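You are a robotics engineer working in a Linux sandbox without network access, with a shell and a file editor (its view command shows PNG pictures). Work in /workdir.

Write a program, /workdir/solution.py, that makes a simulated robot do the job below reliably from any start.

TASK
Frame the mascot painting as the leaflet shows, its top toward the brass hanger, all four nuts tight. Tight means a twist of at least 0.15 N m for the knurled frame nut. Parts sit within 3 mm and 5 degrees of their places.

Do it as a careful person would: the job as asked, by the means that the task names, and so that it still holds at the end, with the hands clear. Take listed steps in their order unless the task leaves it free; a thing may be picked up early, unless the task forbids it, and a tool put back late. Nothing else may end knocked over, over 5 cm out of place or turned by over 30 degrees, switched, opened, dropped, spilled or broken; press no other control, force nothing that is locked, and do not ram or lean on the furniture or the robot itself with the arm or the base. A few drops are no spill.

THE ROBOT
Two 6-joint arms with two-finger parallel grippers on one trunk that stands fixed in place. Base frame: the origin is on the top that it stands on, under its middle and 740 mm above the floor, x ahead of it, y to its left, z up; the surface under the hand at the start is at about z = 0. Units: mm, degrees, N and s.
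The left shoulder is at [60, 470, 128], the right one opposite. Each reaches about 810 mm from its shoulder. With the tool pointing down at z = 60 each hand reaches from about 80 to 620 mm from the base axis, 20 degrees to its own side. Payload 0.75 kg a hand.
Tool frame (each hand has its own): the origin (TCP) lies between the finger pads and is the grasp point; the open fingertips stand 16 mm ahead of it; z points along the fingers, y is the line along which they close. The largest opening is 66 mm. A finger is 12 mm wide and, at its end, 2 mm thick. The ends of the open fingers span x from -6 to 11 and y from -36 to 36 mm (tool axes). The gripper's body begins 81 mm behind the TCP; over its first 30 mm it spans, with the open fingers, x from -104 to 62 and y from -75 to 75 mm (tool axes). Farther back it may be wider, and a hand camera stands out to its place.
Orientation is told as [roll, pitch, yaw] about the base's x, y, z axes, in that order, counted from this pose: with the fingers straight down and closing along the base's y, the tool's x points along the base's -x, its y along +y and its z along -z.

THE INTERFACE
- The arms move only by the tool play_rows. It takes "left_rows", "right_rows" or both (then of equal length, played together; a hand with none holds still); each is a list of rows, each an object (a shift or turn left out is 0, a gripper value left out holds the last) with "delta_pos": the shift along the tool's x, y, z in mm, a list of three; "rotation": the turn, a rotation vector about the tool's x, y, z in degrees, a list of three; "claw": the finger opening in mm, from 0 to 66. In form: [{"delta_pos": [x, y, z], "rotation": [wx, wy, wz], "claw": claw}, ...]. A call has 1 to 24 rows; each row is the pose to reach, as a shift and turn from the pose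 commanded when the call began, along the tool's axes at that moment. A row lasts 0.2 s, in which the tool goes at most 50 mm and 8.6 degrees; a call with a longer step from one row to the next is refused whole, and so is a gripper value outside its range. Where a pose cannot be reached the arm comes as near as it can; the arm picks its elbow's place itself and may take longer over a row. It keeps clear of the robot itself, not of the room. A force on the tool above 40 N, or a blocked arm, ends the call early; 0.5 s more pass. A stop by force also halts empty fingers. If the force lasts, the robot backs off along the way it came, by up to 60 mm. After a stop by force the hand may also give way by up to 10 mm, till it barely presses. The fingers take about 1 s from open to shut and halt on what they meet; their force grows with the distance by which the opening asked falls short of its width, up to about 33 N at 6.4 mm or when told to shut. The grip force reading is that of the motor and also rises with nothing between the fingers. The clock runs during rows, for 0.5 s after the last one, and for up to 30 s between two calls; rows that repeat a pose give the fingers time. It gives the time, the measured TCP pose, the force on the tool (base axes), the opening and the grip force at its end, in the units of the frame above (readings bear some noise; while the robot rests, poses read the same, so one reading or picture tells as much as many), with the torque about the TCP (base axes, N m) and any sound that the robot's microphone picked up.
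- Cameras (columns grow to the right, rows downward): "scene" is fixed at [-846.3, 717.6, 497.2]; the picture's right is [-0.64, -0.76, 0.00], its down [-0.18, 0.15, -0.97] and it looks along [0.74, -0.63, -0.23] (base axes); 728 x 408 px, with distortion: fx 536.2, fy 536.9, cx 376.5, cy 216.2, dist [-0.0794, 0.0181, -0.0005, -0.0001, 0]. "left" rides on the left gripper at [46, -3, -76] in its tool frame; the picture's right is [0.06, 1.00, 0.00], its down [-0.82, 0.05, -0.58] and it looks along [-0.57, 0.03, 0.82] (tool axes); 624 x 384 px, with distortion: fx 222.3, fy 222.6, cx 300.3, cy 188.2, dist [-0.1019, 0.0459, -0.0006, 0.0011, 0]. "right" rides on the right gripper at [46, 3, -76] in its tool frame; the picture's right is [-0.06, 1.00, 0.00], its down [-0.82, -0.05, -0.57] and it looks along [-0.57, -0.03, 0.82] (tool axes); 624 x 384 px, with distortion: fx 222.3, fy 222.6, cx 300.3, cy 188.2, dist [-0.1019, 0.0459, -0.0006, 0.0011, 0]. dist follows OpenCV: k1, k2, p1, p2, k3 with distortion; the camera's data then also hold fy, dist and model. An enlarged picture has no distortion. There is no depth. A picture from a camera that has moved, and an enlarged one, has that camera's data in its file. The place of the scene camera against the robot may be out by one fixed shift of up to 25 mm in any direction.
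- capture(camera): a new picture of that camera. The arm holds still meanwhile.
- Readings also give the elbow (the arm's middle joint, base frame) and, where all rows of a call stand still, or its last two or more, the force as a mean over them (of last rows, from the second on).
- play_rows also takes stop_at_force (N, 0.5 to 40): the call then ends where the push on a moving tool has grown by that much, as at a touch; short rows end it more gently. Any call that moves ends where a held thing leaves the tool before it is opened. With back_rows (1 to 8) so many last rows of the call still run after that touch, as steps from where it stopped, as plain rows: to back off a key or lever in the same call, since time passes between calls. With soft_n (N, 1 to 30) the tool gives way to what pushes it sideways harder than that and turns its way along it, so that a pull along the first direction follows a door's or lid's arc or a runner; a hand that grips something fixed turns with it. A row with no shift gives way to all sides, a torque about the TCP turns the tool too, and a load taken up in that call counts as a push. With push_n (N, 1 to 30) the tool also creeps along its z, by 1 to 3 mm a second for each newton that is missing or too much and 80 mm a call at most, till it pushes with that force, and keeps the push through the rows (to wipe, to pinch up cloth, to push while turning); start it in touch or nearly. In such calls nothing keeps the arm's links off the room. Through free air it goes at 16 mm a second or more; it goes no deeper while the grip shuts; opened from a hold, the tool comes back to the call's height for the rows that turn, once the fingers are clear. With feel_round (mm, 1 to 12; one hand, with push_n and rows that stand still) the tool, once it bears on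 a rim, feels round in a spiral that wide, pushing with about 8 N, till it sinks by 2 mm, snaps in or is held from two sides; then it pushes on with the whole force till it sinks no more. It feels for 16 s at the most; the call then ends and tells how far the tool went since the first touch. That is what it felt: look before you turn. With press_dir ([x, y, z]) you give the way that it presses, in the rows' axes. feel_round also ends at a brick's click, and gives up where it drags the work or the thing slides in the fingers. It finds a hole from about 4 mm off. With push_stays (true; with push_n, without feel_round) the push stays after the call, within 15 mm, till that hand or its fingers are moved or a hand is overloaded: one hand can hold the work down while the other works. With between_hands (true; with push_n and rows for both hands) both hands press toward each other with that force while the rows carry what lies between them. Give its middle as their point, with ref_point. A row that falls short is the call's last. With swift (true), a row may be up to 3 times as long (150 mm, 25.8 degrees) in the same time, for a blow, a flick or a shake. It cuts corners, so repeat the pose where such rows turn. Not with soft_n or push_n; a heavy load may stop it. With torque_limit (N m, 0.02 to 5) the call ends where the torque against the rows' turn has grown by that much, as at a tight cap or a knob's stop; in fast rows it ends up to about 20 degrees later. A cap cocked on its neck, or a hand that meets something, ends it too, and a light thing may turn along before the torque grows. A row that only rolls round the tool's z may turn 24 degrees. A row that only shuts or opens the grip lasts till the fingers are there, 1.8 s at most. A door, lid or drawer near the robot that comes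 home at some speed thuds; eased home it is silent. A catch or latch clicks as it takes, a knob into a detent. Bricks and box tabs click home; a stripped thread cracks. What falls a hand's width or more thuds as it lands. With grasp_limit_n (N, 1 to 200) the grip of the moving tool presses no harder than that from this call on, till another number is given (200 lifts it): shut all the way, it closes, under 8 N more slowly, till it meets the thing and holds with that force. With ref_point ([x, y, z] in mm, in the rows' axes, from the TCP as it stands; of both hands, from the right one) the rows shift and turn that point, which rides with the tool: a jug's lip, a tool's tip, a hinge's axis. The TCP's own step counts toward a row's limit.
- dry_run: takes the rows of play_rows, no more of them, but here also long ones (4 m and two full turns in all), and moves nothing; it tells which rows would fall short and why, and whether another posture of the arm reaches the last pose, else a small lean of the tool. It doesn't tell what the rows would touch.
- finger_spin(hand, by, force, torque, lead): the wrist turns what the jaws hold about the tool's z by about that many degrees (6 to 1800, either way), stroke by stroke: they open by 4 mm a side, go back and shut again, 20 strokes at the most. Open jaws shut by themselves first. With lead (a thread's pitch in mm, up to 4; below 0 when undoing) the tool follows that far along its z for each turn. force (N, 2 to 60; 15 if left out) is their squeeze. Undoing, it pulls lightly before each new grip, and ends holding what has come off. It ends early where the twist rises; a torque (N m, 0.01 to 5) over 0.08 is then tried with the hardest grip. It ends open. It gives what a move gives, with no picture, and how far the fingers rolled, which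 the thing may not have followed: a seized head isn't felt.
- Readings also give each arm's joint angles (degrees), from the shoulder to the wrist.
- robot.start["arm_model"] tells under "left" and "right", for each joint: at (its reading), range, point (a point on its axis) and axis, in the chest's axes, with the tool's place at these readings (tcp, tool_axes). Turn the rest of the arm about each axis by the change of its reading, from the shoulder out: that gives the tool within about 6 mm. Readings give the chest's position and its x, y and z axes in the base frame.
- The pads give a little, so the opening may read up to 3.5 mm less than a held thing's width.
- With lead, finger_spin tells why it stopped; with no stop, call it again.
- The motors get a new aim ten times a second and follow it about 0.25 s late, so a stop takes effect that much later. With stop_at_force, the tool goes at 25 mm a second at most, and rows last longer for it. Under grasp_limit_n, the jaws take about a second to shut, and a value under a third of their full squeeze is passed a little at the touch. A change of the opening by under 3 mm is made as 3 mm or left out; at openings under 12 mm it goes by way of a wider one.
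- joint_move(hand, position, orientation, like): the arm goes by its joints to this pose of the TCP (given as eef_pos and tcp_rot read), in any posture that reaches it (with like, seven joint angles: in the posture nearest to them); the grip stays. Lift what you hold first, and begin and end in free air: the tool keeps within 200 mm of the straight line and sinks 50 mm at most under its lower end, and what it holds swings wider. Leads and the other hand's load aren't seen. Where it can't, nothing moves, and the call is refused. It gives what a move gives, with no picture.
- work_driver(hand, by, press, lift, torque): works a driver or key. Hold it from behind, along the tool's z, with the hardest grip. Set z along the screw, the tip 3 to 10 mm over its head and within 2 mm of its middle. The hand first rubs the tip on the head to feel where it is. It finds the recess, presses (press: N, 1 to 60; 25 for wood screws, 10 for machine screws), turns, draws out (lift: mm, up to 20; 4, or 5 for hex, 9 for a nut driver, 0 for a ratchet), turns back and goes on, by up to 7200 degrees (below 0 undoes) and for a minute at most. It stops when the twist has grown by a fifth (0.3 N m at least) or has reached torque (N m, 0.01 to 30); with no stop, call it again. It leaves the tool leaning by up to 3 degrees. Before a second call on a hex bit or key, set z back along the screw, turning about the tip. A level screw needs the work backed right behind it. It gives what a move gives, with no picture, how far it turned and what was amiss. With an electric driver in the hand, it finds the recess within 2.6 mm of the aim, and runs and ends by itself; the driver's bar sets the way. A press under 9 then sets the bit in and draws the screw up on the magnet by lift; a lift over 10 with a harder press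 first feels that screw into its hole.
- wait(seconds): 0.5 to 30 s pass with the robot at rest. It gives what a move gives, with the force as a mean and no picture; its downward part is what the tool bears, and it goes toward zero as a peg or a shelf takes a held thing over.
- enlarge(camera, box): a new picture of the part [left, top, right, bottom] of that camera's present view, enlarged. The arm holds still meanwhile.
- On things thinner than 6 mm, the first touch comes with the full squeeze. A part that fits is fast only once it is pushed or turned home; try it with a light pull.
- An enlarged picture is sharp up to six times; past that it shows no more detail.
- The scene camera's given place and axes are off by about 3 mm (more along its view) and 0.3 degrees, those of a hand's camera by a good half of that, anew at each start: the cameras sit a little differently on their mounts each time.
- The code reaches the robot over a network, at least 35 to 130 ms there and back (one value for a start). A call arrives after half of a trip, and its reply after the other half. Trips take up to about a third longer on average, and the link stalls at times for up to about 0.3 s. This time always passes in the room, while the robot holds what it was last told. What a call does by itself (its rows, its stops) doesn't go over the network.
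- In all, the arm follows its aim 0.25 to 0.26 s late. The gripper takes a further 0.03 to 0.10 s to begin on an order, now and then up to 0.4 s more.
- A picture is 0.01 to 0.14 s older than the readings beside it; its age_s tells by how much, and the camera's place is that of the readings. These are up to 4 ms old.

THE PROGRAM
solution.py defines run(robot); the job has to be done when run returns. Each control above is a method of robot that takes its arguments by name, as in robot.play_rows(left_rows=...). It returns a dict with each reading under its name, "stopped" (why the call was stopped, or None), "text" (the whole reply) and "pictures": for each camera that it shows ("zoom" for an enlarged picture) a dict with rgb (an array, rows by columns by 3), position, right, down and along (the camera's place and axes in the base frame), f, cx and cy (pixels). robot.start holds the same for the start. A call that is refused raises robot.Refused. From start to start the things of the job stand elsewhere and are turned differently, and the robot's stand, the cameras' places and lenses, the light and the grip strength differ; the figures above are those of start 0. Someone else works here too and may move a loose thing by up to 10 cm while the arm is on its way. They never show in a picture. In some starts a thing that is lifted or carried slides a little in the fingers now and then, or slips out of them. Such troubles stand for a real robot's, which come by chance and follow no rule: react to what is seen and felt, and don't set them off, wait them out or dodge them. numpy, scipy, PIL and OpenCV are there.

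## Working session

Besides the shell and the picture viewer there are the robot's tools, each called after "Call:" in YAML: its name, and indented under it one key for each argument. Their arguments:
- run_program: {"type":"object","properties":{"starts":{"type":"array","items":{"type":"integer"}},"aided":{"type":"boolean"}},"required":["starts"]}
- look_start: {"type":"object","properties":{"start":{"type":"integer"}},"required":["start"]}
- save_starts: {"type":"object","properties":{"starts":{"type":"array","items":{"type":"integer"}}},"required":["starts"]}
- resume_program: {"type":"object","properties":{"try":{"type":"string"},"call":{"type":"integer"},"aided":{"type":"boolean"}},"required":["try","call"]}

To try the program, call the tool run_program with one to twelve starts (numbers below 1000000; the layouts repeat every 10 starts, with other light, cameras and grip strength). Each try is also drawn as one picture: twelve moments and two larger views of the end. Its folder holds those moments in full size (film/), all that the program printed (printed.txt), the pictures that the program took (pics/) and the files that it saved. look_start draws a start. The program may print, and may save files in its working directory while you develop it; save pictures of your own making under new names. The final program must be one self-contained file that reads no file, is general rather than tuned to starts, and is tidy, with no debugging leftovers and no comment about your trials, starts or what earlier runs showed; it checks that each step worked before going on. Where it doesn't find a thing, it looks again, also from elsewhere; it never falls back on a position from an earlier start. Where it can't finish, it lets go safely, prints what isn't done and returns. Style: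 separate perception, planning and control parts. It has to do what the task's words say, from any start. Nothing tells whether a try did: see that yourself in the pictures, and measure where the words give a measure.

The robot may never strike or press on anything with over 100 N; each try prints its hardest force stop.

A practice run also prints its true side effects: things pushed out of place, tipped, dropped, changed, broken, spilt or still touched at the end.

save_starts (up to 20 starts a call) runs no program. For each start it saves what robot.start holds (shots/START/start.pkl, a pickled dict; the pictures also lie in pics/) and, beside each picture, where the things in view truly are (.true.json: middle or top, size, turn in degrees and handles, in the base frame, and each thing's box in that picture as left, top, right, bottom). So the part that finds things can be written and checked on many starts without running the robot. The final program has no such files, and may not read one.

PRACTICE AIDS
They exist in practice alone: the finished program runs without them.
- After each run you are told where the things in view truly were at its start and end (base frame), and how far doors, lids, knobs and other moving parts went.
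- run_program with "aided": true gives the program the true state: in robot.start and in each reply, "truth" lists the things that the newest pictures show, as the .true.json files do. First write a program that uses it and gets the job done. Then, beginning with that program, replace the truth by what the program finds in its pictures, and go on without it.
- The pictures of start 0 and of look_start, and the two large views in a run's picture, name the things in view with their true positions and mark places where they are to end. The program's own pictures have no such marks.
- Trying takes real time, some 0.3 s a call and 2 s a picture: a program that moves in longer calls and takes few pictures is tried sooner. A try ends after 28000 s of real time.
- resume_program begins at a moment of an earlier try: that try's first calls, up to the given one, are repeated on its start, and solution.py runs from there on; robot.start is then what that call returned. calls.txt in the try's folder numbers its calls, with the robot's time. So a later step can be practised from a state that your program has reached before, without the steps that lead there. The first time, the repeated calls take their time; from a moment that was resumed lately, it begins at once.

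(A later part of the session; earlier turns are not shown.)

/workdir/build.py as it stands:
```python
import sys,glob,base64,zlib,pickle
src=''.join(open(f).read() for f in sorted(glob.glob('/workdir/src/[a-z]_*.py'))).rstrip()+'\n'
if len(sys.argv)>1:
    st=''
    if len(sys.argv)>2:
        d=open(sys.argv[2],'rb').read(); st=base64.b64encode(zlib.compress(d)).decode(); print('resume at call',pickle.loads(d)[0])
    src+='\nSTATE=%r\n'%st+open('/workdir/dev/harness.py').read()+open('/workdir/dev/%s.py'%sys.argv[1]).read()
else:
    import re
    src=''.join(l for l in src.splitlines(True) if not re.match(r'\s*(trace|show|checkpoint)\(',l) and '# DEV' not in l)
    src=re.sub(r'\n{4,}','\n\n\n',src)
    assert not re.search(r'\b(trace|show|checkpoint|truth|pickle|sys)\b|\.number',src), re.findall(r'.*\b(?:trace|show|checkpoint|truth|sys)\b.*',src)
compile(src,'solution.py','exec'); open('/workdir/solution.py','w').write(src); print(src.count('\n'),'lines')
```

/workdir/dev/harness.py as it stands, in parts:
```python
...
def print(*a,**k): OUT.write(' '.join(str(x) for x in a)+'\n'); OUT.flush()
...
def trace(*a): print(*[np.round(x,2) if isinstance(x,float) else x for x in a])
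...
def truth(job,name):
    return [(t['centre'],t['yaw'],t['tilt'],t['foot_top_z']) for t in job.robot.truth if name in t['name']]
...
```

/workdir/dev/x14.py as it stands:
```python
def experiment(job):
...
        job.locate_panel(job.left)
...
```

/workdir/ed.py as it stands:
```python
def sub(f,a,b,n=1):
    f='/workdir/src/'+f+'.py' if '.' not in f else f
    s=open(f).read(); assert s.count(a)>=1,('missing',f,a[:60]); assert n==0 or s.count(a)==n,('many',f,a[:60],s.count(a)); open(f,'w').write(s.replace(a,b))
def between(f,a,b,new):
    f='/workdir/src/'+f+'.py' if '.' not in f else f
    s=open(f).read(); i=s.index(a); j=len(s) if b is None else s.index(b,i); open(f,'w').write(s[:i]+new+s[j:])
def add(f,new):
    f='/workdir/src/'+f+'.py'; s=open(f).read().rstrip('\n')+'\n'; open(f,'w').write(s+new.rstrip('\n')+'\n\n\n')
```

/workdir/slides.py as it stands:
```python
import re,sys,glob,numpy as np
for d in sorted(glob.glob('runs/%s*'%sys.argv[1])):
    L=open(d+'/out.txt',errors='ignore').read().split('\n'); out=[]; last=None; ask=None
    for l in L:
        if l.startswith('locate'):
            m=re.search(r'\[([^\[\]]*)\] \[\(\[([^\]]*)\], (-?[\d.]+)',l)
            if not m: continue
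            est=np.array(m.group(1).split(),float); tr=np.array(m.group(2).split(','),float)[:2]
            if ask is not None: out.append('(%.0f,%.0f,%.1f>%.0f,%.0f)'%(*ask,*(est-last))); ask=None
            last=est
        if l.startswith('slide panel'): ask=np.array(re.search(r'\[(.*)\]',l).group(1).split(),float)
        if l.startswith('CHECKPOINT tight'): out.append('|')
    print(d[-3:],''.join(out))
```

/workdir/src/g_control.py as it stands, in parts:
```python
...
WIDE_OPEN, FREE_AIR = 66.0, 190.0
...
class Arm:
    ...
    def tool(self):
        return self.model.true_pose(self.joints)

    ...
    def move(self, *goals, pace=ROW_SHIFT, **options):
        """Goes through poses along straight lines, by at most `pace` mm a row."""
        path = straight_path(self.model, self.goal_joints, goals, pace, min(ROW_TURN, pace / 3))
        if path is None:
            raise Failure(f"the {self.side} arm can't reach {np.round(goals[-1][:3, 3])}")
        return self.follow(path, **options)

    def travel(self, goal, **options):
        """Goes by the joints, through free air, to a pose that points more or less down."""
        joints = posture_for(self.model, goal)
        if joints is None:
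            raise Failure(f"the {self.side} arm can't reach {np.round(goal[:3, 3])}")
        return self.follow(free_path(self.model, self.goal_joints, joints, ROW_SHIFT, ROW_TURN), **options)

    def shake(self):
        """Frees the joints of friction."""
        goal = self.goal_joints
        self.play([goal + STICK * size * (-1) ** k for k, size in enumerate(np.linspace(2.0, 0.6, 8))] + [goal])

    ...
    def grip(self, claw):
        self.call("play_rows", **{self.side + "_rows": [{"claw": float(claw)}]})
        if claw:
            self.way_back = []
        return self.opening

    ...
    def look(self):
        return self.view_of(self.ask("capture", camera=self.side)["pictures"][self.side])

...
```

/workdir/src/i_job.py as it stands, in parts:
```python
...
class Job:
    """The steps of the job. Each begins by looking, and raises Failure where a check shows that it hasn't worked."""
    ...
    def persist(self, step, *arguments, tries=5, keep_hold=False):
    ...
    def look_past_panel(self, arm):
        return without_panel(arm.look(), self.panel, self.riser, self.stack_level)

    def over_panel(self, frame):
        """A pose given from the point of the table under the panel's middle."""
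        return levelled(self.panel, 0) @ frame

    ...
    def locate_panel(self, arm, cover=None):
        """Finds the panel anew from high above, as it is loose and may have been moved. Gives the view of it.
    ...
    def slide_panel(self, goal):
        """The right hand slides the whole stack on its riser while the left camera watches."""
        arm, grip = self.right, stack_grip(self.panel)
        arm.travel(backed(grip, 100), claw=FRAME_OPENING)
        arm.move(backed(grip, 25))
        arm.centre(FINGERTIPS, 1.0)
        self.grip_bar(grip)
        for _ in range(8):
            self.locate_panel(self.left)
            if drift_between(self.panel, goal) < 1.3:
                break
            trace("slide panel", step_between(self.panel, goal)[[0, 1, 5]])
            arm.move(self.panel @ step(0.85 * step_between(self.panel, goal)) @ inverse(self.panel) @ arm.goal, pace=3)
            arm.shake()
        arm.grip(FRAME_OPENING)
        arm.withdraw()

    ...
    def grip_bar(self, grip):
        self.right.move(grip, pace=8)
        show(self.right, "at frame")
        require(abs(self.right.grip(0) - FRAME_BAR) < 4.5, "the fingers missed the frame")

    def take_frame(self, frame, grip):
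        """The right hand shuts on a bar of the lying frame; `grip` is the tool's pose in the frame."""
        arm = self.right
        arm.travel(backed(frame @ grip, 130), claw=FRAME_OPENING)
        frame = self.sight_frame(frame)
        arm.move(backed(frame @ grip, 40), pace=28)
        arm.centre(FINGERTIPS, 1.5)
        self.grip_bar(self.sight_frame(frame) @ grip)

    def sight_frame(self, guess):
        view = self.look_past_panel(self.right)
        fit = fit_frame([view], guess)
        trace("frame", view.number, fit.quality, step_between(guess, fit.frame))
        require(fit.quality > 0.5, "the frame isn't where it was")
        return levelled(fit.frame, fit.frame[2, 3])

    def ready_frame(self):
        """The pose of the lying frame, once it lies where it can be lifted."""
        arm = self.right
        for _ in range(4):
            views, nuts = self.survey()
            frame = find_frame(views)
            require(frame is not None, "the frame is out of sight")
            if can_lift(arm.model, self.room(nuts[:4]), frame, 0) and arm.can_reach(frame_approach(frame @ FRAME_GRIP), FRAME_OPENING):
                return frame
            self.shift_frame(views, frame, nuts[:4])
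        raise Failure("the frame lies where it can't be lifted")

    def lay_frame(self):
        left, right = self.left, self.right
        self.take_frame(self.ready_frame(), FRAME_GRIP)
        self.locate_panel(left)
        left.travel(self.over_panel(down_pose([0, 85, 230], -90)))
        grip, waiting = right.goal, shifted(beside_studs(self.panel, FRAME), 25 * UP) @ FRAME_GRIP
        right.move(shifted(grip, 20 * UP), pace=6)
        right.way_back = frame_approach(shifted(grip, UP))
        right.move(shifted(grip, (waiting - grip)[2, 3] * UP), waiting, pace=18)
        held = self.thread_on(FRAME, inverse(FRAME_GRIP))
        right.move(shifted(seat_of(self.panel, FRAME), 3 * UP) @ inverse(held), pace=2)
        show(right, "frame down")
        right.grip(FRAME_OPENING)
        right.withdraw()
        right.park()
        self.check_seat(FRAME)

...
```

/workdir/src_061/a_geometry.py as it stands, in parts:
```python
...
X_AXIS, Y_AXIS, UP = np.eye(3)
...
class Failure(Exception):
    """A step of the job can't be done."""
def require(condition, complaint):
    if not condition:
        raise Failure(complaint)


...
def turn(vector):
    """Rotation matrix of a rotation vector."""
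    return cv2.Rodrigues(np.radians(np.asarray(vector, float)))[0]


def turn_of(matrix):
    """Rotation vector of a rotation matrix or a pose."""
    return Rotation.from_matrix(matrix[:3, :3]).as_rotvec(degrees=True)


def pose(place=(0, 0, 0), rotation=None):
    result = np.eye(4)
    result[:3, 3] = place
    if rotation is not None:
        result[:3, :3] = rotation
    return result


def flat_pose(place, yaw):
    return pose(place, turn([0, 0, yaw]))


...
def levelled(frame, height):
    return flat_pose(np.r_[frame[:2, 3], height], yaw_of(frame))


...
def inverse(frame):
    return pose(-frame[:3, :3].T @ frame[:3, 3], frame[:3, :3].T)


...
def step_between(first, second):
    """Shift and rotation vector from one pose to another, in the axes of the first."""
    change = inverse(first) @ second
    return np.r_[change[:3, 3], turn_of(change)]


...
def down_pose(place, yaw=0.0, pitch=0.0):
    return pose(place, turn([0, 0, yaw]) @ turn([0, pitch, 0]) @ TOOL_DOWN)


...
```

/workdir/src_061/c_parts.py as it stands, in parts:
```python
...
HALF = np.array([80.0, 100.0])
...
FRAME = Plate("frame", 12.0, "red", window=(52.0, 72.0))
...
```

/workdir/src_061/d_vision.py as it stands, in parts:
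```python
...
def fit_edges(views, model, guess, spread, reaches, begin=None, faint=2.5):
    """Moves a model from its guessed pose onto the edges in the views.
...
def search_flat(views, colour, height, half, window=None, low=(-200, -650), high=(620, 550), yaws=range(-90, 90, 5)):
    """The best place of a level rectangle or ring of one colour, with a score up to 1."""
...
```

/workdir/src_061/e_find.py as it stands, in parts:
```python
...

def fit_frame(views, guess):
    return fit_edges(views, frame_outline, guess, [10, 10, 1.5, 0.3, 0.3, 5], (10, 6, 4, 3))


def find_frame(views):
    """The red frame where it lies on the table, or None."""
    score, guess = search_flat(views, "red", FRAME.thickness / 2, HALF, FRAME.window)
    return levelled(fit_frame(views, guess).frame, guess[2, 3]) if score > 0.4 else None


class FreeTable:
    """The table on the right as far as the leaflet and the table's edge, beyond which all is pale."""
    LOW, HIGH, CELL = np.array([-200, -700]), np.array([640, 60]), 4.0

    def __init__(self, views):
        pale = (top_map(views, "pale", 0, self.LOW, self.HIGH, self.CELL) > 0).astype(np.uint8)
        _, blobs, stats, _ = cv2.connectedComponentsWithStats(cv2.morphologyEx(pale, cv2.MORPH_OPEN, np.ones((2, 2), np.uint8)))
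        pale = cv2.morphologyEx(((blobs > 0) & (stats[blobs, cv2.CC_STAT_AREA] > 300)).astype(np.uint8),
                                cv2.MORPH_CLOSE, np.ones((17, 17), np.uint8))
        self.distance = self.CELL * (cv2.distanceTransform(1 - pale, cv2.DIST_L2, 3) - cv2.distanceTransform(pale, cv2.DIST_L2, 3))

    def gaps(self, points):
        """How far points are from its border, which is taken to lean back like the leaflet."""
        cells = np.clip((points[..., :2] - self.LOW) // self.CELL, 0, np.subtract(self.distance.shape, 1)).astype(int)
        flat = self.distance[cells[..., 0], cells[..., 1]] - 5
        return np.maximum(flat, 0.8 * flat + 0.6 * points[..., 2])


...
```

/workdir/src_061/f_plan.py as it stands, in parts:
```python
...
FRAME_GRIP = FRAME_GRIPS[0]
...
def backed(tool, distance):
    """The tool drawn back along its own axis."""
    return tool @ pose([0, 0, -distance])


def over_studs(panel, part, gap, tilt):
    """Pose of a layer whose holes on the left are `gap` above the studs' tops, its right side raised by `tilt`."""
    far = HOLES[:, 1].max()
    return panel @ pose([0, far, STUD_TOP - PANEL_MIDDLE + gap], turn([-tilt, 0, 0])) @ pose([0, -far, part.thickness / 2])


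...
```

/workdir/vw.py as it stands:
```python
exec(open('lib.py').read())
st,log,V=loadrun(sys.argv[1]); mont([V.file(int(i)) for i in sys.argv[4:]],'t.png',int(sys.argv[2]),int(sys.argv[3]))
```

```bash
cd /workdir && python3 - <<'E'
from ed import *
sub('i_job','''@ inverse(self.panel) @ arm.goal, pace=3)
''','''@ inverse(self.panel) @ arm.goal, pace=3)
            arm.shake()
''')
open('dev/x14.py','w').write('''def experiment(job):
    for six in ([0,0,0],[8,-5,3],[0,0,0],[-4,0,0],[0,0,0],[3,6,-5],[0,0,0]):
        job.locate_panel(job.left)
        job.slide_panel(job.riser@flat_pose([six[0],six[1],0],six[2]))
        job.locate_panel(job.left); print('RESULT',six,step_between(job.riser,job.panel)[[0,1,5]],truth(job,'back'))
        print('CHECKPOINT tight')
''')
E
python3 build.py x14 runs/061_start163/ck_tight4.pkl
```

```text
resume at call 1049
2425 lines
```

```bash
cd /workdir && python3 build.py x14 runs/061_start163/ck_tight1.pkl
```

```text
resume at call 460
2425 lines
```

Call:
resume_program:
  try: "061_start163"
  call: 460
  aided: true

```text
start 163: the program ran to its end; ended at 1041 s after 307 calls; force stops 0; side effects: none; picture: runs/062_start163/film.png
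truly, at the start (base frame, mm): mascot painting middle [212.0, 262.0, 86.0], turned 25.0 degrees; cream window mount middle [171.0, 349.0, 86.0], turned 25.0 degrees; clear acrylic pane middle [191.0, 306.0, 86.0], turned 25.0 degrees; red picture frame middle [189.0, -243.0, 6.0], turned -87.0 degrees; knurled frame nut middle [71.0, -100.0, 7.0], turned -61.0 degrees; knurled frame nut middle [40.0, -156.0, 7.0], turned -55.0 degrees; knurled frame nut middle [7.0, -242.0, 7.0], turned -106.0 degrees; knurled frame nut middle [63.0, -269.0, 7.0], turned -107.0 degrees; frame back panel middle [174.0, 50.0, 61.0], turned -90.0 degrees; leaflet middle [480.0, 4.0, 133.0], turned -83.0 degrees; slotted sheet stand middle [192.0, 304.0, 13.0], turned -65.0 degrees
truly, at the end (base frame, mm): mascot painting middle [160.0, 48.0, 54.0], turned -90.0 degrees; cream window mount middle [160.0, 48.0, 56.0], turned -90.0 degrees; clear acrylic pane middle [160.0, 49.0, 59.0], turned -90.0 degrees; red picture frame middle [161.0, 50.0, 66.0], turned -90.0 degrees; knurled frame nut middle [94.0, -37.0, 79.0], turned -4.0 degrees; knurled frame nut middle [40.0, -156.0, 7.0], turned -55.0 degrees; knurled frame nut middle [7.0, -242.0, 7.0], turned -106.0 degrees; knurled frame nut middle [63.0, -269.0, 7.0], turned -107.0 degrees; frame back panel middle [174.0, 49.0, 61.0], turned -90.0 degrees; slotted sheet stand middle [191.0, 306.0, 13.0], turned -65.0 degrees; leaflet middle [480.0, 4.0, 133.0], turned -83.0 degrees
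```

```bash
cd /workdir && python3 slides.py 062; grep "RESULT\|Trace\|Fail" runs/062_start163/out.txt | cut -c1-150
```

```text
163 (-1,-1,0.2>-0,-1)|(7,-4,3.2>4,-2)(4,-2,0.7>1,-1)(2,-1,-0.1>-0,-0)(2,-1,-0.2>1,-0)(2,-0,-0.5>0,-0)(1,-0,-0.5>0,-0)(1,-0,-0.5>1,-1)(0,1,-0.5>1,-0)|(-8,7,-3.2>-4,5)(-5,2,-0.3>-2,1)(-3,1,0.7>-0,1)(-2,0,0.8>-1,0)(-1,-0,0.5>-0,0)(-1,-0,0.4>-0,-0)|(-4,1,0.5>-0,0)(-4,0,0.7>-1,0)(-4,0,0.8>-1,0)(-2,0,0.8>-1,-0)(-1,0,0.6>-2,0)|(4,0,0.3>1,1)(4,-0,0.0>1,-0)(3,-0,-0.5>0,0)(2,-0,-0.5>0,0)(2,-1,-0.4>0,-0)(2,-1,-0.4>1,-0)(1,-0,-0.5>1,-0)(1,0,-0.4>2,-0)|(2,7,-5.3>-2,6)(4,1,-1.6>1,0)(3,0,-0.8>0,0)(3,0,-0.3>0,0)(2,-0,-0.2>1,-0)(2,-0,-0.3>1,-1)|(-2,-5,4.8>-0,-3)(-2,-2,2.4>-1,-2)(-1,-0,0.7>0,-1)(-1,1,0.1>-0,0)(-1,0,0.1>-0,-0)(-1,0,0.0>-0,0)(-1,0,0.0>-0,0)|
RESULT [0, 0, 0] [ 0.72  0.4  -0.26] [([174.0, 50.0, 61.0], -90.0, 0, [40.0, 81.0])]
RESULT [8, -5, 3] [ 8.54 -5.5   3.12] [([182.0, 45.0, 61.0], -87.0, 0, [40.0, 81.0])]
RESULT [0, 0, 0] [ 0.4   0.27 -0.44] [([174.0, 50.0, 61.0], -91.0, 0, [40.0, 81.0])]
RESULT [-4, 0, 0] [-4.43  0.26 -0.28] [([169.0, 50.0, 61.0], -90.0, 0, [40.0, 81.0])]
RESULT [0, 0, 0] [ 1.1  -0.16  0.21] [([175.0, 49.0, 61.0], -90.0, 0, [40.0, 81.0])]
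RESULT [3, 6, -5] [ 2.38  5.93 -4.67] [([176.0, 54.0, 61.0], -95.0, 0, [40.0, 81.0])]
RESULT [0, 0, 0] [ 0.92 -0.41 -0.04] [([174.0, 49.0, 61.0], -90.0, 0, [40.0, 81.0])]
```

```bash
cd /workdir && cat slips.py; for r in 04 05 060; do python3 slips.py $r 2>/dev/null | cut -c1-130; done | head -120
```

```text
import pickle,glob,sys,numpy as np
np.set_printoptions(suppress=True,precision=0,linewidth=200)
for d in sorted(sum([glob.glob('runs/%s_*'%a) for a in sys.argv[1:]],[])):
    try: st,log,V=pickle.load(open(d+'/log.pkl','rb'))
    except Exception: continue
    for i,(n,kw,r) in enumerate(log):
        if isinstance(r,dict) and r.get('stopped') and 'held thing' in r['stopped']:
            side='left' if 'left_rows' in kw else 'right'
            print(d[5:],i+1,side,np.array(r[side+'_eef_pos']),[l for l in r['text'].split('\n') if 'ound' in l or 'thud' in l])
            def tr(rng):
                o={}
                for j in rng:
                    if 0<=j<len(log) and isinstance(log[j][2],dict):
                        for t in log[j][2].get('truth') or []: o.setdefault((t['name'],tuple(t['centre'])),(j+1,t['yaw'],t['tilt']))
                return o
            a=tr(range(i-60,i)); b=tr(range(i,i+22))
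            for k in b:
                if not any(k[0]==q[0] and np.linalg.norm(np.subtract(k[1],q[1]))<4 for q in a): print('    ',k,b[k])
```

```bash
cd /workdir && sed -n 73,100p src/d_vision.py; sed -n 175,295p src/d_vision.py; cat lib.py | head -60
```

```text
    def hues(self):
        """Red and blue against green on a log scale, counted from the table's colour."""
        logs = np.log(cv2.GaussianBlur(self.rgb, (0, 0), 0.8) + 4)
        return logs[..., 0] - logs[..., 1] - self.hue[0], logs[..., 2] - logs[..., 1] - self.hue[1]

    def mask(self, name):
        """1 where the picture has the named colour class, else 0."""
        if not self._classes:
            red, blue = self.hues()
            light = self.rgb.max(2)
            wood = (blue < -0.07) & (blue > 0.1 - 1.3 * red) & (light > 30)
            classes = {
                "panel": wood & (red > 0.33) & (red < 0.9),
                "wood": wood & (red > 0.22) & (red < 0.9),
                "red": (red > np.where(blue > 0.02, 0.62, 0.8)) & (blue > -0.45) & (light > 45),
                "brass": (red > 0.1) & (red < 0.7) & (blue < -0.12 - 0.9 * red) & (light > 45),
                "pale": (red > 0.08) & (red < 0.36) & (blue > -0.12) & (blue < 0.22) & (light > 85),
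                "table": (np.abs(red + 0.02) < 0.08) & (np.abs(blue) < 0.09) & (light > 50) & (self.rgb[..., 0] < 228),
                "glare": (self.rgb[..., 0] > 228) & (red > 0.06) & (blue < 0.16),
                "dark": light < 70}
            self._classes = {key: value.astype(np.float32) for key, value in classes.items()}
        return self._classes[name]

    def share(self, name, points):
        """The part of the points in sight that have the named colour; nan if none is in sight."""
        seen = self.shows(points)
        return read_pixels(self.mask(name), self.project(points))[seen].mean() if seen.any() else np.nan

def outline(contour, thickness, eye):
    """Of a flat body's two rims, everywhere the one that is seen against the background."""
    upper = thickness / 2 * np.sign(eye[2])
    return contour.moved(np.where(contour.facing(eye), -upper, upper)[:, None] * UP)


def near_rim(contour, thickness, eye):
    return contour.moved(thickness / 2 * np.sign(eye[2]) * UP)


def flank_edges(foot, height, radius, eye, spacing=4.0):
    """The two sides of an upright cylinder as seen from the eye."""
    side = unit(np.cross(UP, eye - foot))
    return sum(line_edges(foot + radius * out, foot + radius * out + height * UP, out, spacing) for out in (side, -side))


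def find_edges(view, frame, edges, colour, reach, faint):
    """Searches across each edge piece, up to `reach` mm, for the border of a colour class, or for
    any change of colour. Gives the pieces found, their pixels, their normals and their weights."""
    middle = carry(frame, edges.middle)
    at = view.project(middle)
    half = view.project(middle + edges.along @ frame[:3, :3].T * edges.length[:, None] / 2) - at
    normal = unit(half[:, ::-1] * [1, -1])
    normal *= np.where(np.sum((view.project(middle + edges.out @ frame[:3, :3].T) - at) * normal, 1) < 0, -1, 1)[:, None]
    span = np.clip(reach * view.focal[0] / np.maximum(view.depth(middle), 30), 1.8, 60)
    pitch = 0.5 if span.max() < 16 else 1.0
    offsets = np.arange(-span.max() - 3, span.max() + 3, pitch)
    line = at[:, None] + offsets[None, :, None] * normal[:, None]
    band = line[:, :, None] + np.linspace(-0.85, 0.85, 7)[None, None, :, None] * half[:, None, None]
    profile = read_pixels(view.rgb if colour is None else view.mask(colour), band).mean(2)
    slope = gaussian_filter1d(profile, 1.5, axis=1, order=1) / pitch
    strength = np.linalg.norm(slope, axis=2) / faint if colour is None else -slope / 0.06
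    free = read_pixels(view.clear, line, cv2.INTER_NEAREST) > 0
    peak = np.zeros_like(free)
    peak[:, 1:-1] = (strength[:, 1:-1] >= strength[:, :-2]) & (strength[:, 1:-1] > strength[:, 2:])
    peak &= free & (strength > 1) & (np.abs(offsets) <= span[:, None])
    merit = np.where(peak, np.sqrt(np.abs(strength)) * np.exp(-0.7 * (offsets / span[:, None]) ** 2), 0)
    in_sight = view.shows(middle) & (view.depth(middle) > 30)
    rows = np.flatnonzero((merit.max(1) > 0) & in_sight)
    best = merit[rows].argmax(1)
    before, top, after = (strength[rows, best + k] for k in (-1, 0, 1))
    offset = offsets[best] + pitch * 0.5 * (before - after) / np.minimum(before - 2 * top + after, -1e-6)
    weight = np.clip(top / 2.5, 0, 1) / np.maximum(span[rows] / 4, 0.45)
    return edges.middle[rows], at[rows] + offset[:, None] * normal[rows], normal[rows] * weight[:, None], in_sight.sum()


class Fit:
    """A fitted pose, its information matrix, and how many edge pieces were in sight and matched."""

    def __init__(self, frame, information, in_sight, matched):
        self.frame, self.information, self.in_sight, self.matched = frame, information, in_sight, matched
        self.quality = matched / max(in_sight, 1)


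def fit_edges(views, model, guess, spread, reaches, begin=None, faint=2.5):
    """Moves a model from its guessed pose onto the edges in the views.

    model(eye) lists (edges, colour class) as seen from a point in the model's frame; `spread` is
    how far the guess may be off along and about the model's axes."""
    frame = guess if begin is None else begin
    firmness = 1 / np.asarray(spread, float) ** 2
    result = Fit(frame, np.zeros((6, 6)), 0, 0)
    for reach in reaches:
        found = [(view,) + find_edges(view, frame, edges, colour, reach, faint) for view in views
                 for edges, colour in model(carry(inverse(frame), view.eye)) if len(edges.middle)]
        if sum(len(item[1]) for item in found) < 4:
            return Fit(frame, np.zeros((6, 6)), sum(item[4] for item in found), 0)

        def misses(trial):
            return np.concatenate([np.sum((view.project(carry(trial, points)) - pixels) * normals, 1)
                                   for view, points, pixels, normals, _ in found])

        miss = misses(frame)
        slope = np.stack([(misses(frame @ step(0.01 * axis)) - miss) / 0.01 for axis in np.eye(6)], 1)
        off, change = step_between(guess, frame), np.zeros(6)
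        for softness in (3.0, 2.0, 1.5, 1.0, 1.0, 1.0):
            weight = 1 / (1 + ((miss + slope @ change) / softness) ** 2) ** 2
            information = slope.T @ (slope * weight[:, None])
            change = -np.linalg.solve(information + np.diag(firmness), slope.T @ (weight * miss) + firmness * off)
        frame = frame @ step(change)
        result = Fit(frame, information, sum(item[4] for item in found), int(np.sum(np.abs(misses(frame)) < 1.5)))
    return result


def fit_nearby(view, model, guess, spread, reach, pitch, reaches):
    """The best fit from beginnings all round the guessed pose, `pitch` apart."""
    offsets = pitch * np.arange(-(reach // pitch), reach // pitch + 1)
    fits = [fit_edges([view], model, guess @ pose(offset), spread, reaches) for offset in lattice(offsets, offsets, 0)]
    return max(fits, key=lambda fit: fit.matched)


def top_map(views, colour, height, low, high, cell):
    """The colour class as seen from above on a level plane: 1 for it, -1 against, 0 if unseen."""
    x, y = np.meshgrid(np.arange(low[0], high[0], cell), np.arange(low[1], high[1], cell), indexing="ij")
    points = np.stack([x, y, np.full(x.shape, height)], -1)
    result, best = np.zeros(x.shape, np.float32), np.zeros(x.shape)
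    for view in views:
        steep = unit(view.eye - points)[..., 2] * view.shows(points) * (view.depth(points) > 30)
        result = np.where(steep > best, 2 * read_pixels(view.mask(colour), view.project(points)) - 1, result)
        best = np.maximum(best, steep)
    return result.astype(np.float32)


def search_flat(views, colour, height, half, window=None, low=(-200, -650), high=(620, 550), yaws=range(-90, 90, 5)):
    """The best place of a level rectangle or ring of one colour, with a score up to 1."""
    cell = 4.0
    seen = top_map(views, colour, height, low, high, cell)
    radius = int((np.hypot(*half) + 12) / cell)
    x, y = cell * np.mgrid[-radius:radius + 1, -radius:radius + 1]
    best = (-np.inf, None)
    for yaw in yaws:
        local = np.abs(np.stack([x, y], -1) @ turn([0, 0, yaw])[:2, :2])
        body = (local < half).all(-1) & ~(local < (window or 0)).all(-1)
        around = (local < np.add(half, 14)).all(-1) & ~body
        template = (0.7 * body / body.sum() - 0.3 * around / around.sum()).astype(np.float32)
        _, score, _, (column, row) = cv2.minMaxLoc(cv2.matchTemplate(seen, template, cv2.TM_CCORR))
        if score > best[0]:
            best = (score, flat_pose([low[0] + (row + radius) * cell, low[1] + (column + radius) * cell, height], yaw))
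    return best


import glob, pickle, sys, time
for f in sorted(glob.glob('/workdir/src/[a-h]_*.py')): exec(compile(open(f).read(),f,'exec'))
from mont import mont
np.set_printoptions(suppress=True,linewidth=220,precision=2)
def draw(view,model,frame,s=2,im=None,col=(0,0,255)):
    if im is None:
        im=np.clip(view.rgb[:,:,::-1]*(0.6+0.4*view.clear[...,None]),0,255).astype(np.uint8); im=cv2.resize(im,None,fx=s,fy=s,interpolation=cv2.INTER_CUBIC)
    if model:
      for e,_ in model(carry(inverse(frame),view.eye)):
        for p in view.project(carry(frame,e.middle)):
            if np.abs(p).max()<3000: cv2.circle(im,tuple(np.round(((p+.5)*s-.5)*8).astype(int).tolist()),8,col,-1,cv2.LINE_AA,3)
    return im
def mkview(model,pic,q,hue=TABLE_HUE,opening=66):
    j=model.solve(camera_pose(pic)@inverse(model.read_mount),q)
    if j is None: j=q
    v=View(pic,model.true_pose(j)@model.mount(),hue,model.mount(),opening); v.joints=j; return v

def loadrun(name):
    d=glob.glob('/workdir/runs/'+name+'*')[0]
    st,log,views=pickle.load(open(d+'/log.pkl','rb'))
    files=[f for f in sorted(glob.glob(d+'/pics/*.png'),key=lambda f:int(f.split('/')[-1].split('_')[0])) if '/000_' not in f and 'scene' not in f]
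    files=files[len(files)-len(views):]
    class Views:
        meta=views; dir=d
        def __len__(s): return len(views)
        def file(s,i): return files[i]
        def __getitem__(s,i):
            m=views[i]; p=dict(m['meta']); p['rgb']=cv2.imread(files[i])[:,:,::-1]
            v=View(p,m['camera'],m['hue'],m['mount'],m['opening']); v.joints=m['joints']; v.tool=m['camera']@inverse(m['mount']); v.side=m['side']; return v
    assert len(files)==len(views),(len(files),len(views))
    return st,log,Views()
def dataset(s):
    st,log,truth=pickle.load(open(f'/workdir/runs/008_start{s}/log.pkl','rb')); caps=[e for e in log if e[0]=='cap']
    _,err,P,hue=pickle.load(open('/workdir/cal10.pkl','rb'))[s]
    M={k:ArmModel(st,k) for k in ('left','right')}
    for k in M: M[k].errors=err[k]
    return (lambda i: mkview(M[caps[i][1]],caps[i][4],caps[i][3],hue[caps[i][1]])),P,M
def masks(v):
    im=np.zeros(v.rgb.shape,np.uint8)+np.uint8([90,0,90])
    for n,c in (('table',(0,120,0)),('dark',(0,0,0)),('pale',(255,255,255)),('wood',(60,140,200)),('red',(0,0,255)),('brass',(0,255,255))): im[v.mask(n)>0]=c
    return im

def rect(v,T,hx,hy,s=3,g=10):
    a,b=np.meshgrid(np.arange(-hx,hx,1/s),np.arange(-hy,hy,1/s))
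    im=read_pixels(v.rgb,v.project(carry(T,np.stack([a,b,0*a],-1))))[:,:,::-1].clip(0,255).astype(np.uint8).copy()
    if g:
        for k in range(-(hx//g)*g,hx,g): cv2.line(im,(int((k+hx)*s),int(hy*s)-4),(int((k+hx)*s),int(hy*s)+4+6*(k%50==0)),(255,0,0))
        for k in range(-(hy//g)*g,hy,g): cv2.line(im,(int(hx*s)-4,int((k+hy)*s)),(int(hx*s)+4+6*(k%50==0),int((k+hy)*s)),(255,0,0))
    return im

def loadjob(d,name):
    import io
    if 'Job' not in globals(): exec(compile(open('/workdir/src/i_job.py').read(),'i_job','exec'),globals())
    class U(pickle.Unpickler):
        def persistent_load(s,i):
            if i=='robot': return None
            if i.startswith('plate:'): return [p for p in (PANEL,)+LAYERS if p.name==i[6:]][0]
            return globals()[i[6:]]
    return U(io.BytesIO(pickle.load(open(d+'/ck_%s.pkl'%name,'rb'))[1])).load()
```

```bash
cd /workdir && python3 slips.py '04?' '05?' 060 2>/dev/null | cut -c1-110 | sed 's/knurled frame //; s/\.0//g' | paste -sd' ' | sed 's/ 0\([45][0-9]_start\)/\n0\1/g' | tr -s ' ' | cut -c1-230; ls -d runs/04* runs/05* | sed 's/.*start//' | sort -u | wc -l
```

```text
040_start1 533 left [213. 130. 90.] [] ('mascot painting', (145, 44, 54)) (533, -83, 0) ('cream window mount', (145, 44, 56)) (533, -83, 0) ('clear acrylic pane', (145, 44, 59)) (533, -83, 0) ('red picture frame', (145, 45, 66)) (
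040_start2 255 right [ 264. -438. 121.] [] ('red picture frame', (252, -359, 6)) (255, -80, 0) ('red picture frame', (252, -360, 6)) (273, -80, 0)
040_start2 655 right [ 96. -143. 93.] [] ('mascot painting', (169, -72, 53)) (655, -87, 0) ('cream window mount', (169, -72, 56)) (655, -87, 0) ('clear acrylic pane', (169, -72, 59)) (655, -87, 0) ('red picture frame', (170, -72, 
040_start4 509 left [214. 147. 93.] [] ('mascot painting', (134, 72, 53)) (509, -93, 0) ('cream window mount', (134, 72, 56)) (509, -93, 0) ('clear acrylic pane', (134, 72, 59)) (509, -93, 0) ('red picture frame', (135, 72, 66)) (
040_start9 502 right [ 223. -150. 92.] [] ('mascot painting', (154, -43, 53)) (502, -91, 0) ('cream window mount', (154, -43, 56)) (502, -91, 0) ('clear acrylic pane', (155, -42, 59)) (502, -91, 0) ('red picture frame', (155, -43,
048_start105 288 right [ 11. -173. 113.] []
048_start111 317 right [156. 36. 173.] [] ('nut', (141, 40, 67)) (317, -120, 0) ('nut', (141, 41, 67)) (334, -122, 0) ('nut', (140, 39, 175)) (335, -122, 0) ('nut', (119, -104, 315)) (336, -116, 32)
050_start112 241 right [ 215. -309. 145.] [] ('red picture frame', (219, -292, 6)) (241, -77, 0) ('red picture frame', (220, -292, 6)) (261, -76, 0)
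050_start113 192 left [205. 304. 276.] [] ('clear acrylic pane', (298, 395, 18)) (192, 38, 10)
050_start114 256 right [ 260. -319. 117.] [] ('red picture frame', (235, -249, 6)) (256, -69, 0) ('succulent', (665, -530, 53)) (271, 110, 0) ('red picture frame', (236, -249, 6)) (277, -69, 0)
050_start114 770 left [132. 46. 183.] [] ('nut', (142, 53, 67)) (770, -31, 0) ('nut', (142, 54, 170)) (788, -31, 0) ('nut', (139, 43, 151)) (789, 59, 0) ('nut', (139, 43, 78)) (790, 59, 0)
050_start117 636 right [ -18. -323. 96.] [] ('nut', (-28, -297, 7)) (636, 165, 180)
057_start123 192 left [203. 303. 307.] [] ('clear acrylic pane', (126, 261, 101)) (192, 24, 99) ('clear acrylic pane', (139, 284, 86)) (203, 25, 88) ('clear acrylic pane', (140, 282, 86)) (204, 25, 90) ('clear acrylic pane', (140,
058_start135 567 right [ 55. -118. 103.] [] ('nut', (60, -89, 10)) (567, 170, 90)
058_start143 563 right [ 6. -251. 124.] []
058_start144 252 right [ 260. -314. 144.] [] ('red picture frame', (238, -249, 6)) (252, -70, 0) ('succulent', (665, -530, 53)) (267, 110, 0)
059_start150 722 right [ 222. -132. 87.] [] ('mascot painting', (169, -68, 53)) (722, -95, 0) ('cream window mount', (169, -68, 56)) (722, -95, 0) ('clear acrylic pane', (170, -68, 59)) (722, -95, 0) ('red picture frame', (169, -6
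059_start151 454 right [ 65. -114. 111.] []
69
```

```bash
cd /workdir && python3 - <<'E'
from ed import *
between('e_find','def fit_frame(views, guess):','class FreeTable:','''def fit_frame(views, guess):
    """Fits the frame, which lies flat on the table unless the guess has it higher up."""
    if guess[2, 3] > FRAME.thickness:
        return fit_edges(views, frame_outline, guess, [10, 10, 10, 5, 5, 5], (20, 14, 10, 6, 4, 3))
    fit = fit_edges(views, frame_outline, guess, [10, 10, 1.5, 0.3, 0.3, 5], (10, 6, 4, 3))
    fit.frame = levelled(fit.frame, min(fit.frame[2, 3], FRAME.thickness))
    return fit


def find_frame(views):
    """The red frame where it lies on the table, or None."""
    score, guess = search_flat(views, "red", FRAME.thickness / 2, HALF, FRAME.window)
    return levelled(fit_frame(views, guess).frame, guess[2, 3]) if score > 0.4 else None


def find_fallen_frame(views, panel):
    """The red frame where it lies on the stack or leans against it, or None."""
    guesses = [search_flat(views, "red", height, HALF, FRAME.window, panel[:2, 3] - 380, panel[:2, 3] + 280)[1] for height in (35, 80)]
    fits = [fit_frame(views, guess @ pose(rotation=turn(tilt * X_AXIS))) for guess in guesses for tilt in (-8, 10, 25)]
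    best = max(fits, key=lambda fit: fit.matched)
    trace("fallen", [round(fit.quality, 2) for fit in fits], best.matched, best.frame[:3, 3], turn_of(best.frame[:3, :3]))
    return best.frame if best.quality > 0.5 and best.frame[2, 3] > 20 else None


''')
between('i_job','    def sight_frame(self, guess):','    def ready_frame(self):','''    def sight_frame(self, guess):
        view = self.right.look() if guess[2, 3] > FRAME.thickness else self.look_past_panel(self.right)
        fit = fit_frame([view], guess)
        trace("frame", view.number, fit.quality, step_between(guess, fit.frame))
        require(fit.quality > 0.5, "the frame isn't where it was")
        return fit.frame

    def fallen_frame(self):
        """The pose of the frame if it has fallen onto the stack, else None."""
        views = []
        for place in ([-30, -150, 270], [-30, -40, 270]):
            self.right.travel(self.over_panel(down_pose(place)), claw=WIDE_OPEN)
            views.append(self.right.look())
        trace("fallen truth", views[0].number, truth(self, "red"))
        return find_fallen_frame(views, self.panel)

''')
sub('i_job','''        self.take_frame(self.ready_frame(), FRAME_GRIP)
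        self.locate_panel(left)
''','''        fallen = self.fallen_frame() if self.setbacks else None
        self.take_frame(self.ready_frame() if fallen is None else fallen, FRAME_GRIP)
        if fallen is None:
            self.locate_panel(left)
''')
open('dev/x15.py','w').write('''DROPS=[(0,6,10,0),(0,-45,30,0),(12,-100,30,5),(25,-20,20,-8),(10,-135,30,10)]
def experiment(job):
    real=Job.thread_on; drops=list(DROPS)
    def thread_on(self,part,held):
        if not drops: return real(self,part,held)
        x,y,gap,yaw=drops.pop(0); print('DROP',x,y,gap,yaw)
        self.right.move(over_studs(self.panel,part,gap+8,0)@flat_pose([x,y,0],yaw)@FRAME_GRIP,pace=15)
        self.right.grip(60); raise Failure('dropped')
    Job.thread_on=thread_on
    job.persist(job.lay_frame,tries=len(DROPS)+4); print("DONE")
''')
E
python3 build.py x15 runs/061_start162/ck_pane.pkl
```

```text
resume at call 226
2454 lines
```

Call:
resume_program:
  try: "061_start162"
  call: 226
  aided: true

```text
start 162: the program ran to its end; ended at 603 s after 136 calls; force stops 0; side effects: none; picture: runs/063_start162/film.png
truly, at the start (base frame, mm): mascot painting middle [177.0, 158.0, 86.0], turned 13.0 degrees; cream window mount middle [155.0, 252.0, 86.0], turned 13.0 degrees; clear acrylic pane middle [166.0, 205.0, 86.0], turned 13.0 degrees; red picture frame middle [195.0, -246.0, 6.0], turned -82.0 degrees; knurled frame nut middle [-4.0, -157.0, 7.0], turned -123.0 degrees; knurled frame nut middle [62.0, -271.0, 7.0], turned -107.0 degrees; knurled frame nut middle [-3.0, -218.0, 7.0], turned -82.0 degrees; knurled frame nut middle [74.0, -351.0, 7.0], turned -85.0 degrees; leaflet middle [468.0, -86.0, 133.0], turned -101.0 degrees; frame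 back panel middle [174.0, -50.0, 61.0], turned -90.0 degrees; slotted sheet stand middle [166.0, 203.0, 13.0], turned -77.0 degrees
truly, at the end (base frame, mm): mascot painting middle [160.0, -52.0, 54.0], turned -90.0 degrees; cream window mount middle [160.0, -52.0, 56.0], turned -90.0 degrees; clear acrylic pane middle [160.0, -50.0, 59.0], turned -89.0 degrees; red picture frame middle [162.0, -50.0, 67.0], turned -89.0 degrees; knurled frame nut middle [-4.0, -157.0, 7.0], turned -123.0 degrees; knurled frame nut middle [62.0, -271.0, 7.0], turned -107.0 degrees; knurled frame nut middle [-3.0, -218.0, 7.0], turned -82.0 degrees; knurled frame nut middle [74.0, -351.0, 7.0], turned -85.0 degrees; slotted sheet stand middle [165.0, 208.0, 13.0], turned -77.0 degrees; frame back panel middle [175.0, -50.0, 61.0], turned -90.0 degrees
```

```bash
cd /workdir && grep -v "^layer\|^stack\|^  " runs/063_start162/out.txt | cut -c1-200
```

```text
frame 3 0.74 [-0.05  0.7  -0.8   0.    0.    0.13]
frame 4 0.82 [-0.22  0.68  0.25  0.    0.    0.12]
at frame r t391 p [ 259.5 -435.2   16.2] dp [-0.4 -0.2 -0.2] dq [-0.01  0.29 -0.23 -0.04  0.45 -0.  ] F [ 0.7 -0.5 -2.8] M [ 0.08 -0.07  0.03] w 46.0
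locate 6 0.84 0.66 [-2.1   1.22  0.29] [ 1.45 -1.01  2.33  0.13  0.44 -0.05] [176.86 -51.71] [([174.0, -51.0, 61.0], -90.0)]
DROP 0 6 10 0
RETRY lay_frame dropped
fallen truth 7 [([162.0, -46.0, 87.0], -90.0, 0, [81.0, 93.0])]
fallen [np.float64(0.38), np.float64(0.31), np.float64(0.3), np.float64(0.69), np.float64(0.7), np.float64(0.69)] 169 [166.09 -46.06  86.1 ] [-0.21  0.79 -0.32]
frame 9 0.77 [-0.19 -0.41  0.52  0.37  0.48 -0.05]
frame 10 0.95 [-0.81  0.7   0.63  0.5  -1.15  0.25]
at frame r t428 p [ 163.9 -133.4   98.7] dp [-1.  -1.5  1.4] dq [ 0.03 -0.4   0.21  0.08  0.23  0.1 ] F [-0.7 -2.1 -1.8] M [ 0.04 -0.04 -0.03] w 46.0
DROP 0 -45 30 0
RETRY lay_frame dropped
fallen truth 11 [([162.0, -98.0, 82.0], -90.0, 9, [61.0, 103.0])]
fallen [np.float64(0.78), np.float64(0.78), np.float64(0.34), np.float64(0.77), np.float64(0.77), np.float64(0.31)] 200 [164.72 -98.55  80.43] [-9.24  1.17 -1.07]
frame 13 0.82 [-0.63 -0.43  0.03  0.44 -0.42 -0.06]
frame 14 0.97 [-0.54  0.43  0.85  0.42 -0.85  0.19]
at frame r t458 p [ 161.3 -181.3  104.7] dp [-1.   0.6 -0.1] dq [ 0.18  0.06 -0.05  0.05  0.01  0.29] F [-1.2  1.5  0.5] M [-0.09 -0.03 -0.04] w 46.0
DROP 12 -100 30 5
RETRY lay_frame dropped
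fallen truth 15 [([184.0, -198.0, 46.0], -89.0, 24, [0.0, 93.0])]
fallen [np.float64(0.7), np.float64(0.7), np.float64(0.71), np.float64(0.71), np.float64(0.71), np.float64(0.71)] 190 [ 186.47 -199.29   43.87] [23.27  0.08 -0.03]
frame 17 0.79 [-2.28 -0.5   4.92  0.34  1.79 -0.25]
frame 18 0.94 [-0.41  0.97 -1.25  0.76 -1.93  0.32]
at frame r t489 p [ 183.6 -284.9   24.8] dp [-0.1 -1.7  2.9] dq [-0.67 -0.72 -0.29 -1.08  1.49  0.65] F [ -6.6 -16.5  22.7] M [-0.85  0.07 -0.21] w 46.7
DROP 25 -20 20 -8
RETRY lay_frame dropped
fallen truth 19 [([184.0, -70.0, 79.0], -98.0, 7, [61.0, 98.0])]
fallen [np.float64(0.79), np.float64(0.8), np.float64(0.3), np.float64(0.8), np.float64(0.78), np.float64(0.79)] 195 [187.32 -71.19  77.96] [-6.94  0.25 -8.84]
frame 21 0.81 [-0.53  0.05  0.18  0.33  0.1   0.12]
frame 22 0.92 [-0.6   0.69  1.31  0.27 -0.92  0.16]
at frame r t520 p [ 174.2 -152.9  100.8] dp [0.7 0.5 1. ] dq [-0.04 -0.   -0.22 -0.09  0.16 -0.14] F [-0.4 -3.  -2.1] M [0.12 0.05 0.02] w 46.0
DROP 10 -135 30 10
RETRY lay_frame dropped
fallen truth 23 [([180.0, -199.0, 46.0], -89.0, 23, [0.0, 92.0])]
fallen [np.float64(0.71), np.float64(0.72), np.float64(0.71), np.float64(0.7), np.float64(0.71), np.float64(0.71)] 191 [ 182.09 -199.54   43.71] [22.83 -0.32  0.65]
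frame 25 0.77 [-1.42 -0.36  6.46 -0.91  2.04  0.05]
frame 26 0.94 [-0.26  0.81 -2.74  1.07 -0.69  0.05]
at frame r t552 p [ 181.3 -285.5   24.2] dp [-0.4 -1.4  0.3] dq [-0.35 -0.27  0.12 -0.1   0.38 -0.23] F [-4.7 -7.6 11.9] M [-0.42 -0.04 -0.16] w 46.2
low r t579 p [ 164.4 -134.9  101.4] dp [-0.3  1.4  3.8] dq [ 0.07 -0.64  0.02  0.08 -0.28  0.15] F [-0.2 -1.   1.3] M [ 0.16 -0.01 -0.01] w 27.4
low r t584 p [ 165.9 -135.8  101. ] dp [1.2 0.5 3.4] dq [-0.28 -0.53 -0.04  0.22 -0.09 -0.05] F [-1.3 -3.7  0.3] M [ 0.16 -0.07  0.01] w 27.4
low r t589 p [ 165.  -136.3   98.1] dp [ 0.3 -0.   0.5] dq [-0.12 -0.06 -0.03  0.14  0.04 -0.07] F [ 0.7  0.2 -0.7] M [-0.15  0.07  0.09] w 27.4
frame down r t592 p [ 164.5 -137.1   82.2] dp [0.  0.5 1.1] dq [-0.05 -0.17 -0.01  0.14 -0.06  0.12] F [ 0.   0.4 -0.9] M [-0.11 -0.06 -0.03] w 27.4
seat frame [0.59 1.2  1.55 0.94] [([162.0, -50.0, 67.0], -89.0, 0, [61.0, 73.0])]
DONE
END t 602.5 calls 362 views 36 cpu 10
```

```bash
cd /workdir && python3 - <<'E'
from ed import *
sub('i_job','''        self.grip_bar(self.sight_frame(frame) @ grip)
''','''        tool = self.sight_frame(frame) @ grip
        # On a leaning frame, the lower fingertip has to stay off the ground.
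        self.grip_bar(backed(tool, 12 * abs(tool[2, 1])))
''')
E
grep -n -A14 "^STOP" runs/057_start123/out.txt | cut -c1-160 | head -40
```

```text
66:STOP [187.07 299.18 308.34] stopped in row 6 (left hand): the held thing left the tool; the commanded pose is now the measured one []
67-RETRY fetch_sheet the left arm was stopped: stopped in row 6 (left hand): the held thing left the tool; the commanded pose is now the measured one
68-stand 0.65 [182. 302.] 25.59
69-stand fit 60 0.97 [ 3.7  -3.39 -0.08]
70-stand fit 61 0.92 [ 0.11 -1.29  0.18]
71-at sheet l t328 p [186.9 301.  151.9] dp [ 0.5 -0.3 -2. ] dq [-0.15  0.46  0.06  0.11 -0.17 -0.57] F [-0.9 -1.7 -1.4] M [0.05 0.03 0.01] w 30.0
72-lifted l t334 p [185.4 299.9 377.6] dp [-0.9 -1.5 -1.3] dq [ 0.59  0.32  0.02 -0.19  0.2   0.21] F [-1.7  0.8 -5.9] M [-0.01 -0.11  0.08] w 2.3
73-RETRY fetch_sheet the right hand missed the pane
74-stand 0.74 [186. 300.] 22.69
75-stand fit 63 0.96 [0.86 0.9  2.52]
76-stand fit 64 0.87 [ 0.18 -1.    0.1 ]
77-at sheet l t392 p [184.8 301.6 153. ] dp [-1.2 -0.3 -0.8] dq [ 0.05  0.25 -0.02  0.3   0.2  -0.36] F [-0.7 -1.5 -0.6] M [ 0.12 -0.02  0.09] w 30.0
78-lifted l t398 p [185.  300.3 378.1] dp [-1.  -1.6 -0.7] dq [ 0.39  0.39 -0.16  0.11  0.34  0.04] F [-0.5 -1.  -2.3] M [-0.02 -0.18  0.05] w 2.3
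79-RETRY fetch_sheet the right hand missed the pane
80:STOP [190.8  293.63 179.29] stopped in row 7 (left hand): the force on the tool passed its limit at 45 N (the readings are from after the stop); the commande
81-stand 0.48 [188. 300.] 25.31
82-stand fit 66 0.95 [-1.09  1.54  0.39]
83-stand fit 67 0.89 [-0.02 -1.2   0.07]
84-at sheet l t451 p [186.3 301.4 153.6] dp [ 0.4 -0.2 -0. ] dq [-0.13  0.24 -0.17  0.1   0.14 -0.  ] F [ 2.5 -2.1 -0.7] M [-0.02  0.   -0.06] w 30.0
85-RETRY fetch_sheet the fingers missed the pane
86-stand 0.42 [182. 300.] 25.78
87-stand fit 69 0.97 [ 4.49 -1.25 -0.1 ]
88-stand fit 70 0.89 [-0.06 -0.86  0.11]
89-at sheet l t468 p [185.6 302.1 151.4] dp [-0.5  0.2 -2.4] dq [-0.02  0.42  0.16  0.1  -0.04  0.28] F [ 1.  -0.5 -0.9] M [0.03 0.06 0.08] w 30.0
90-RETRY fetch_sheet the fingers missed the pane
91-Traceback (most recent call last):
92-  File "solution.py", line 2330, in run
93-    experiment(job)
94-    ~~~~~~~~~~^^^^^
```

```bash
cd /workdir && python3 vw.py 057_start123 3 600 56 57 58 59 60 61
```

```text
(no output)
```

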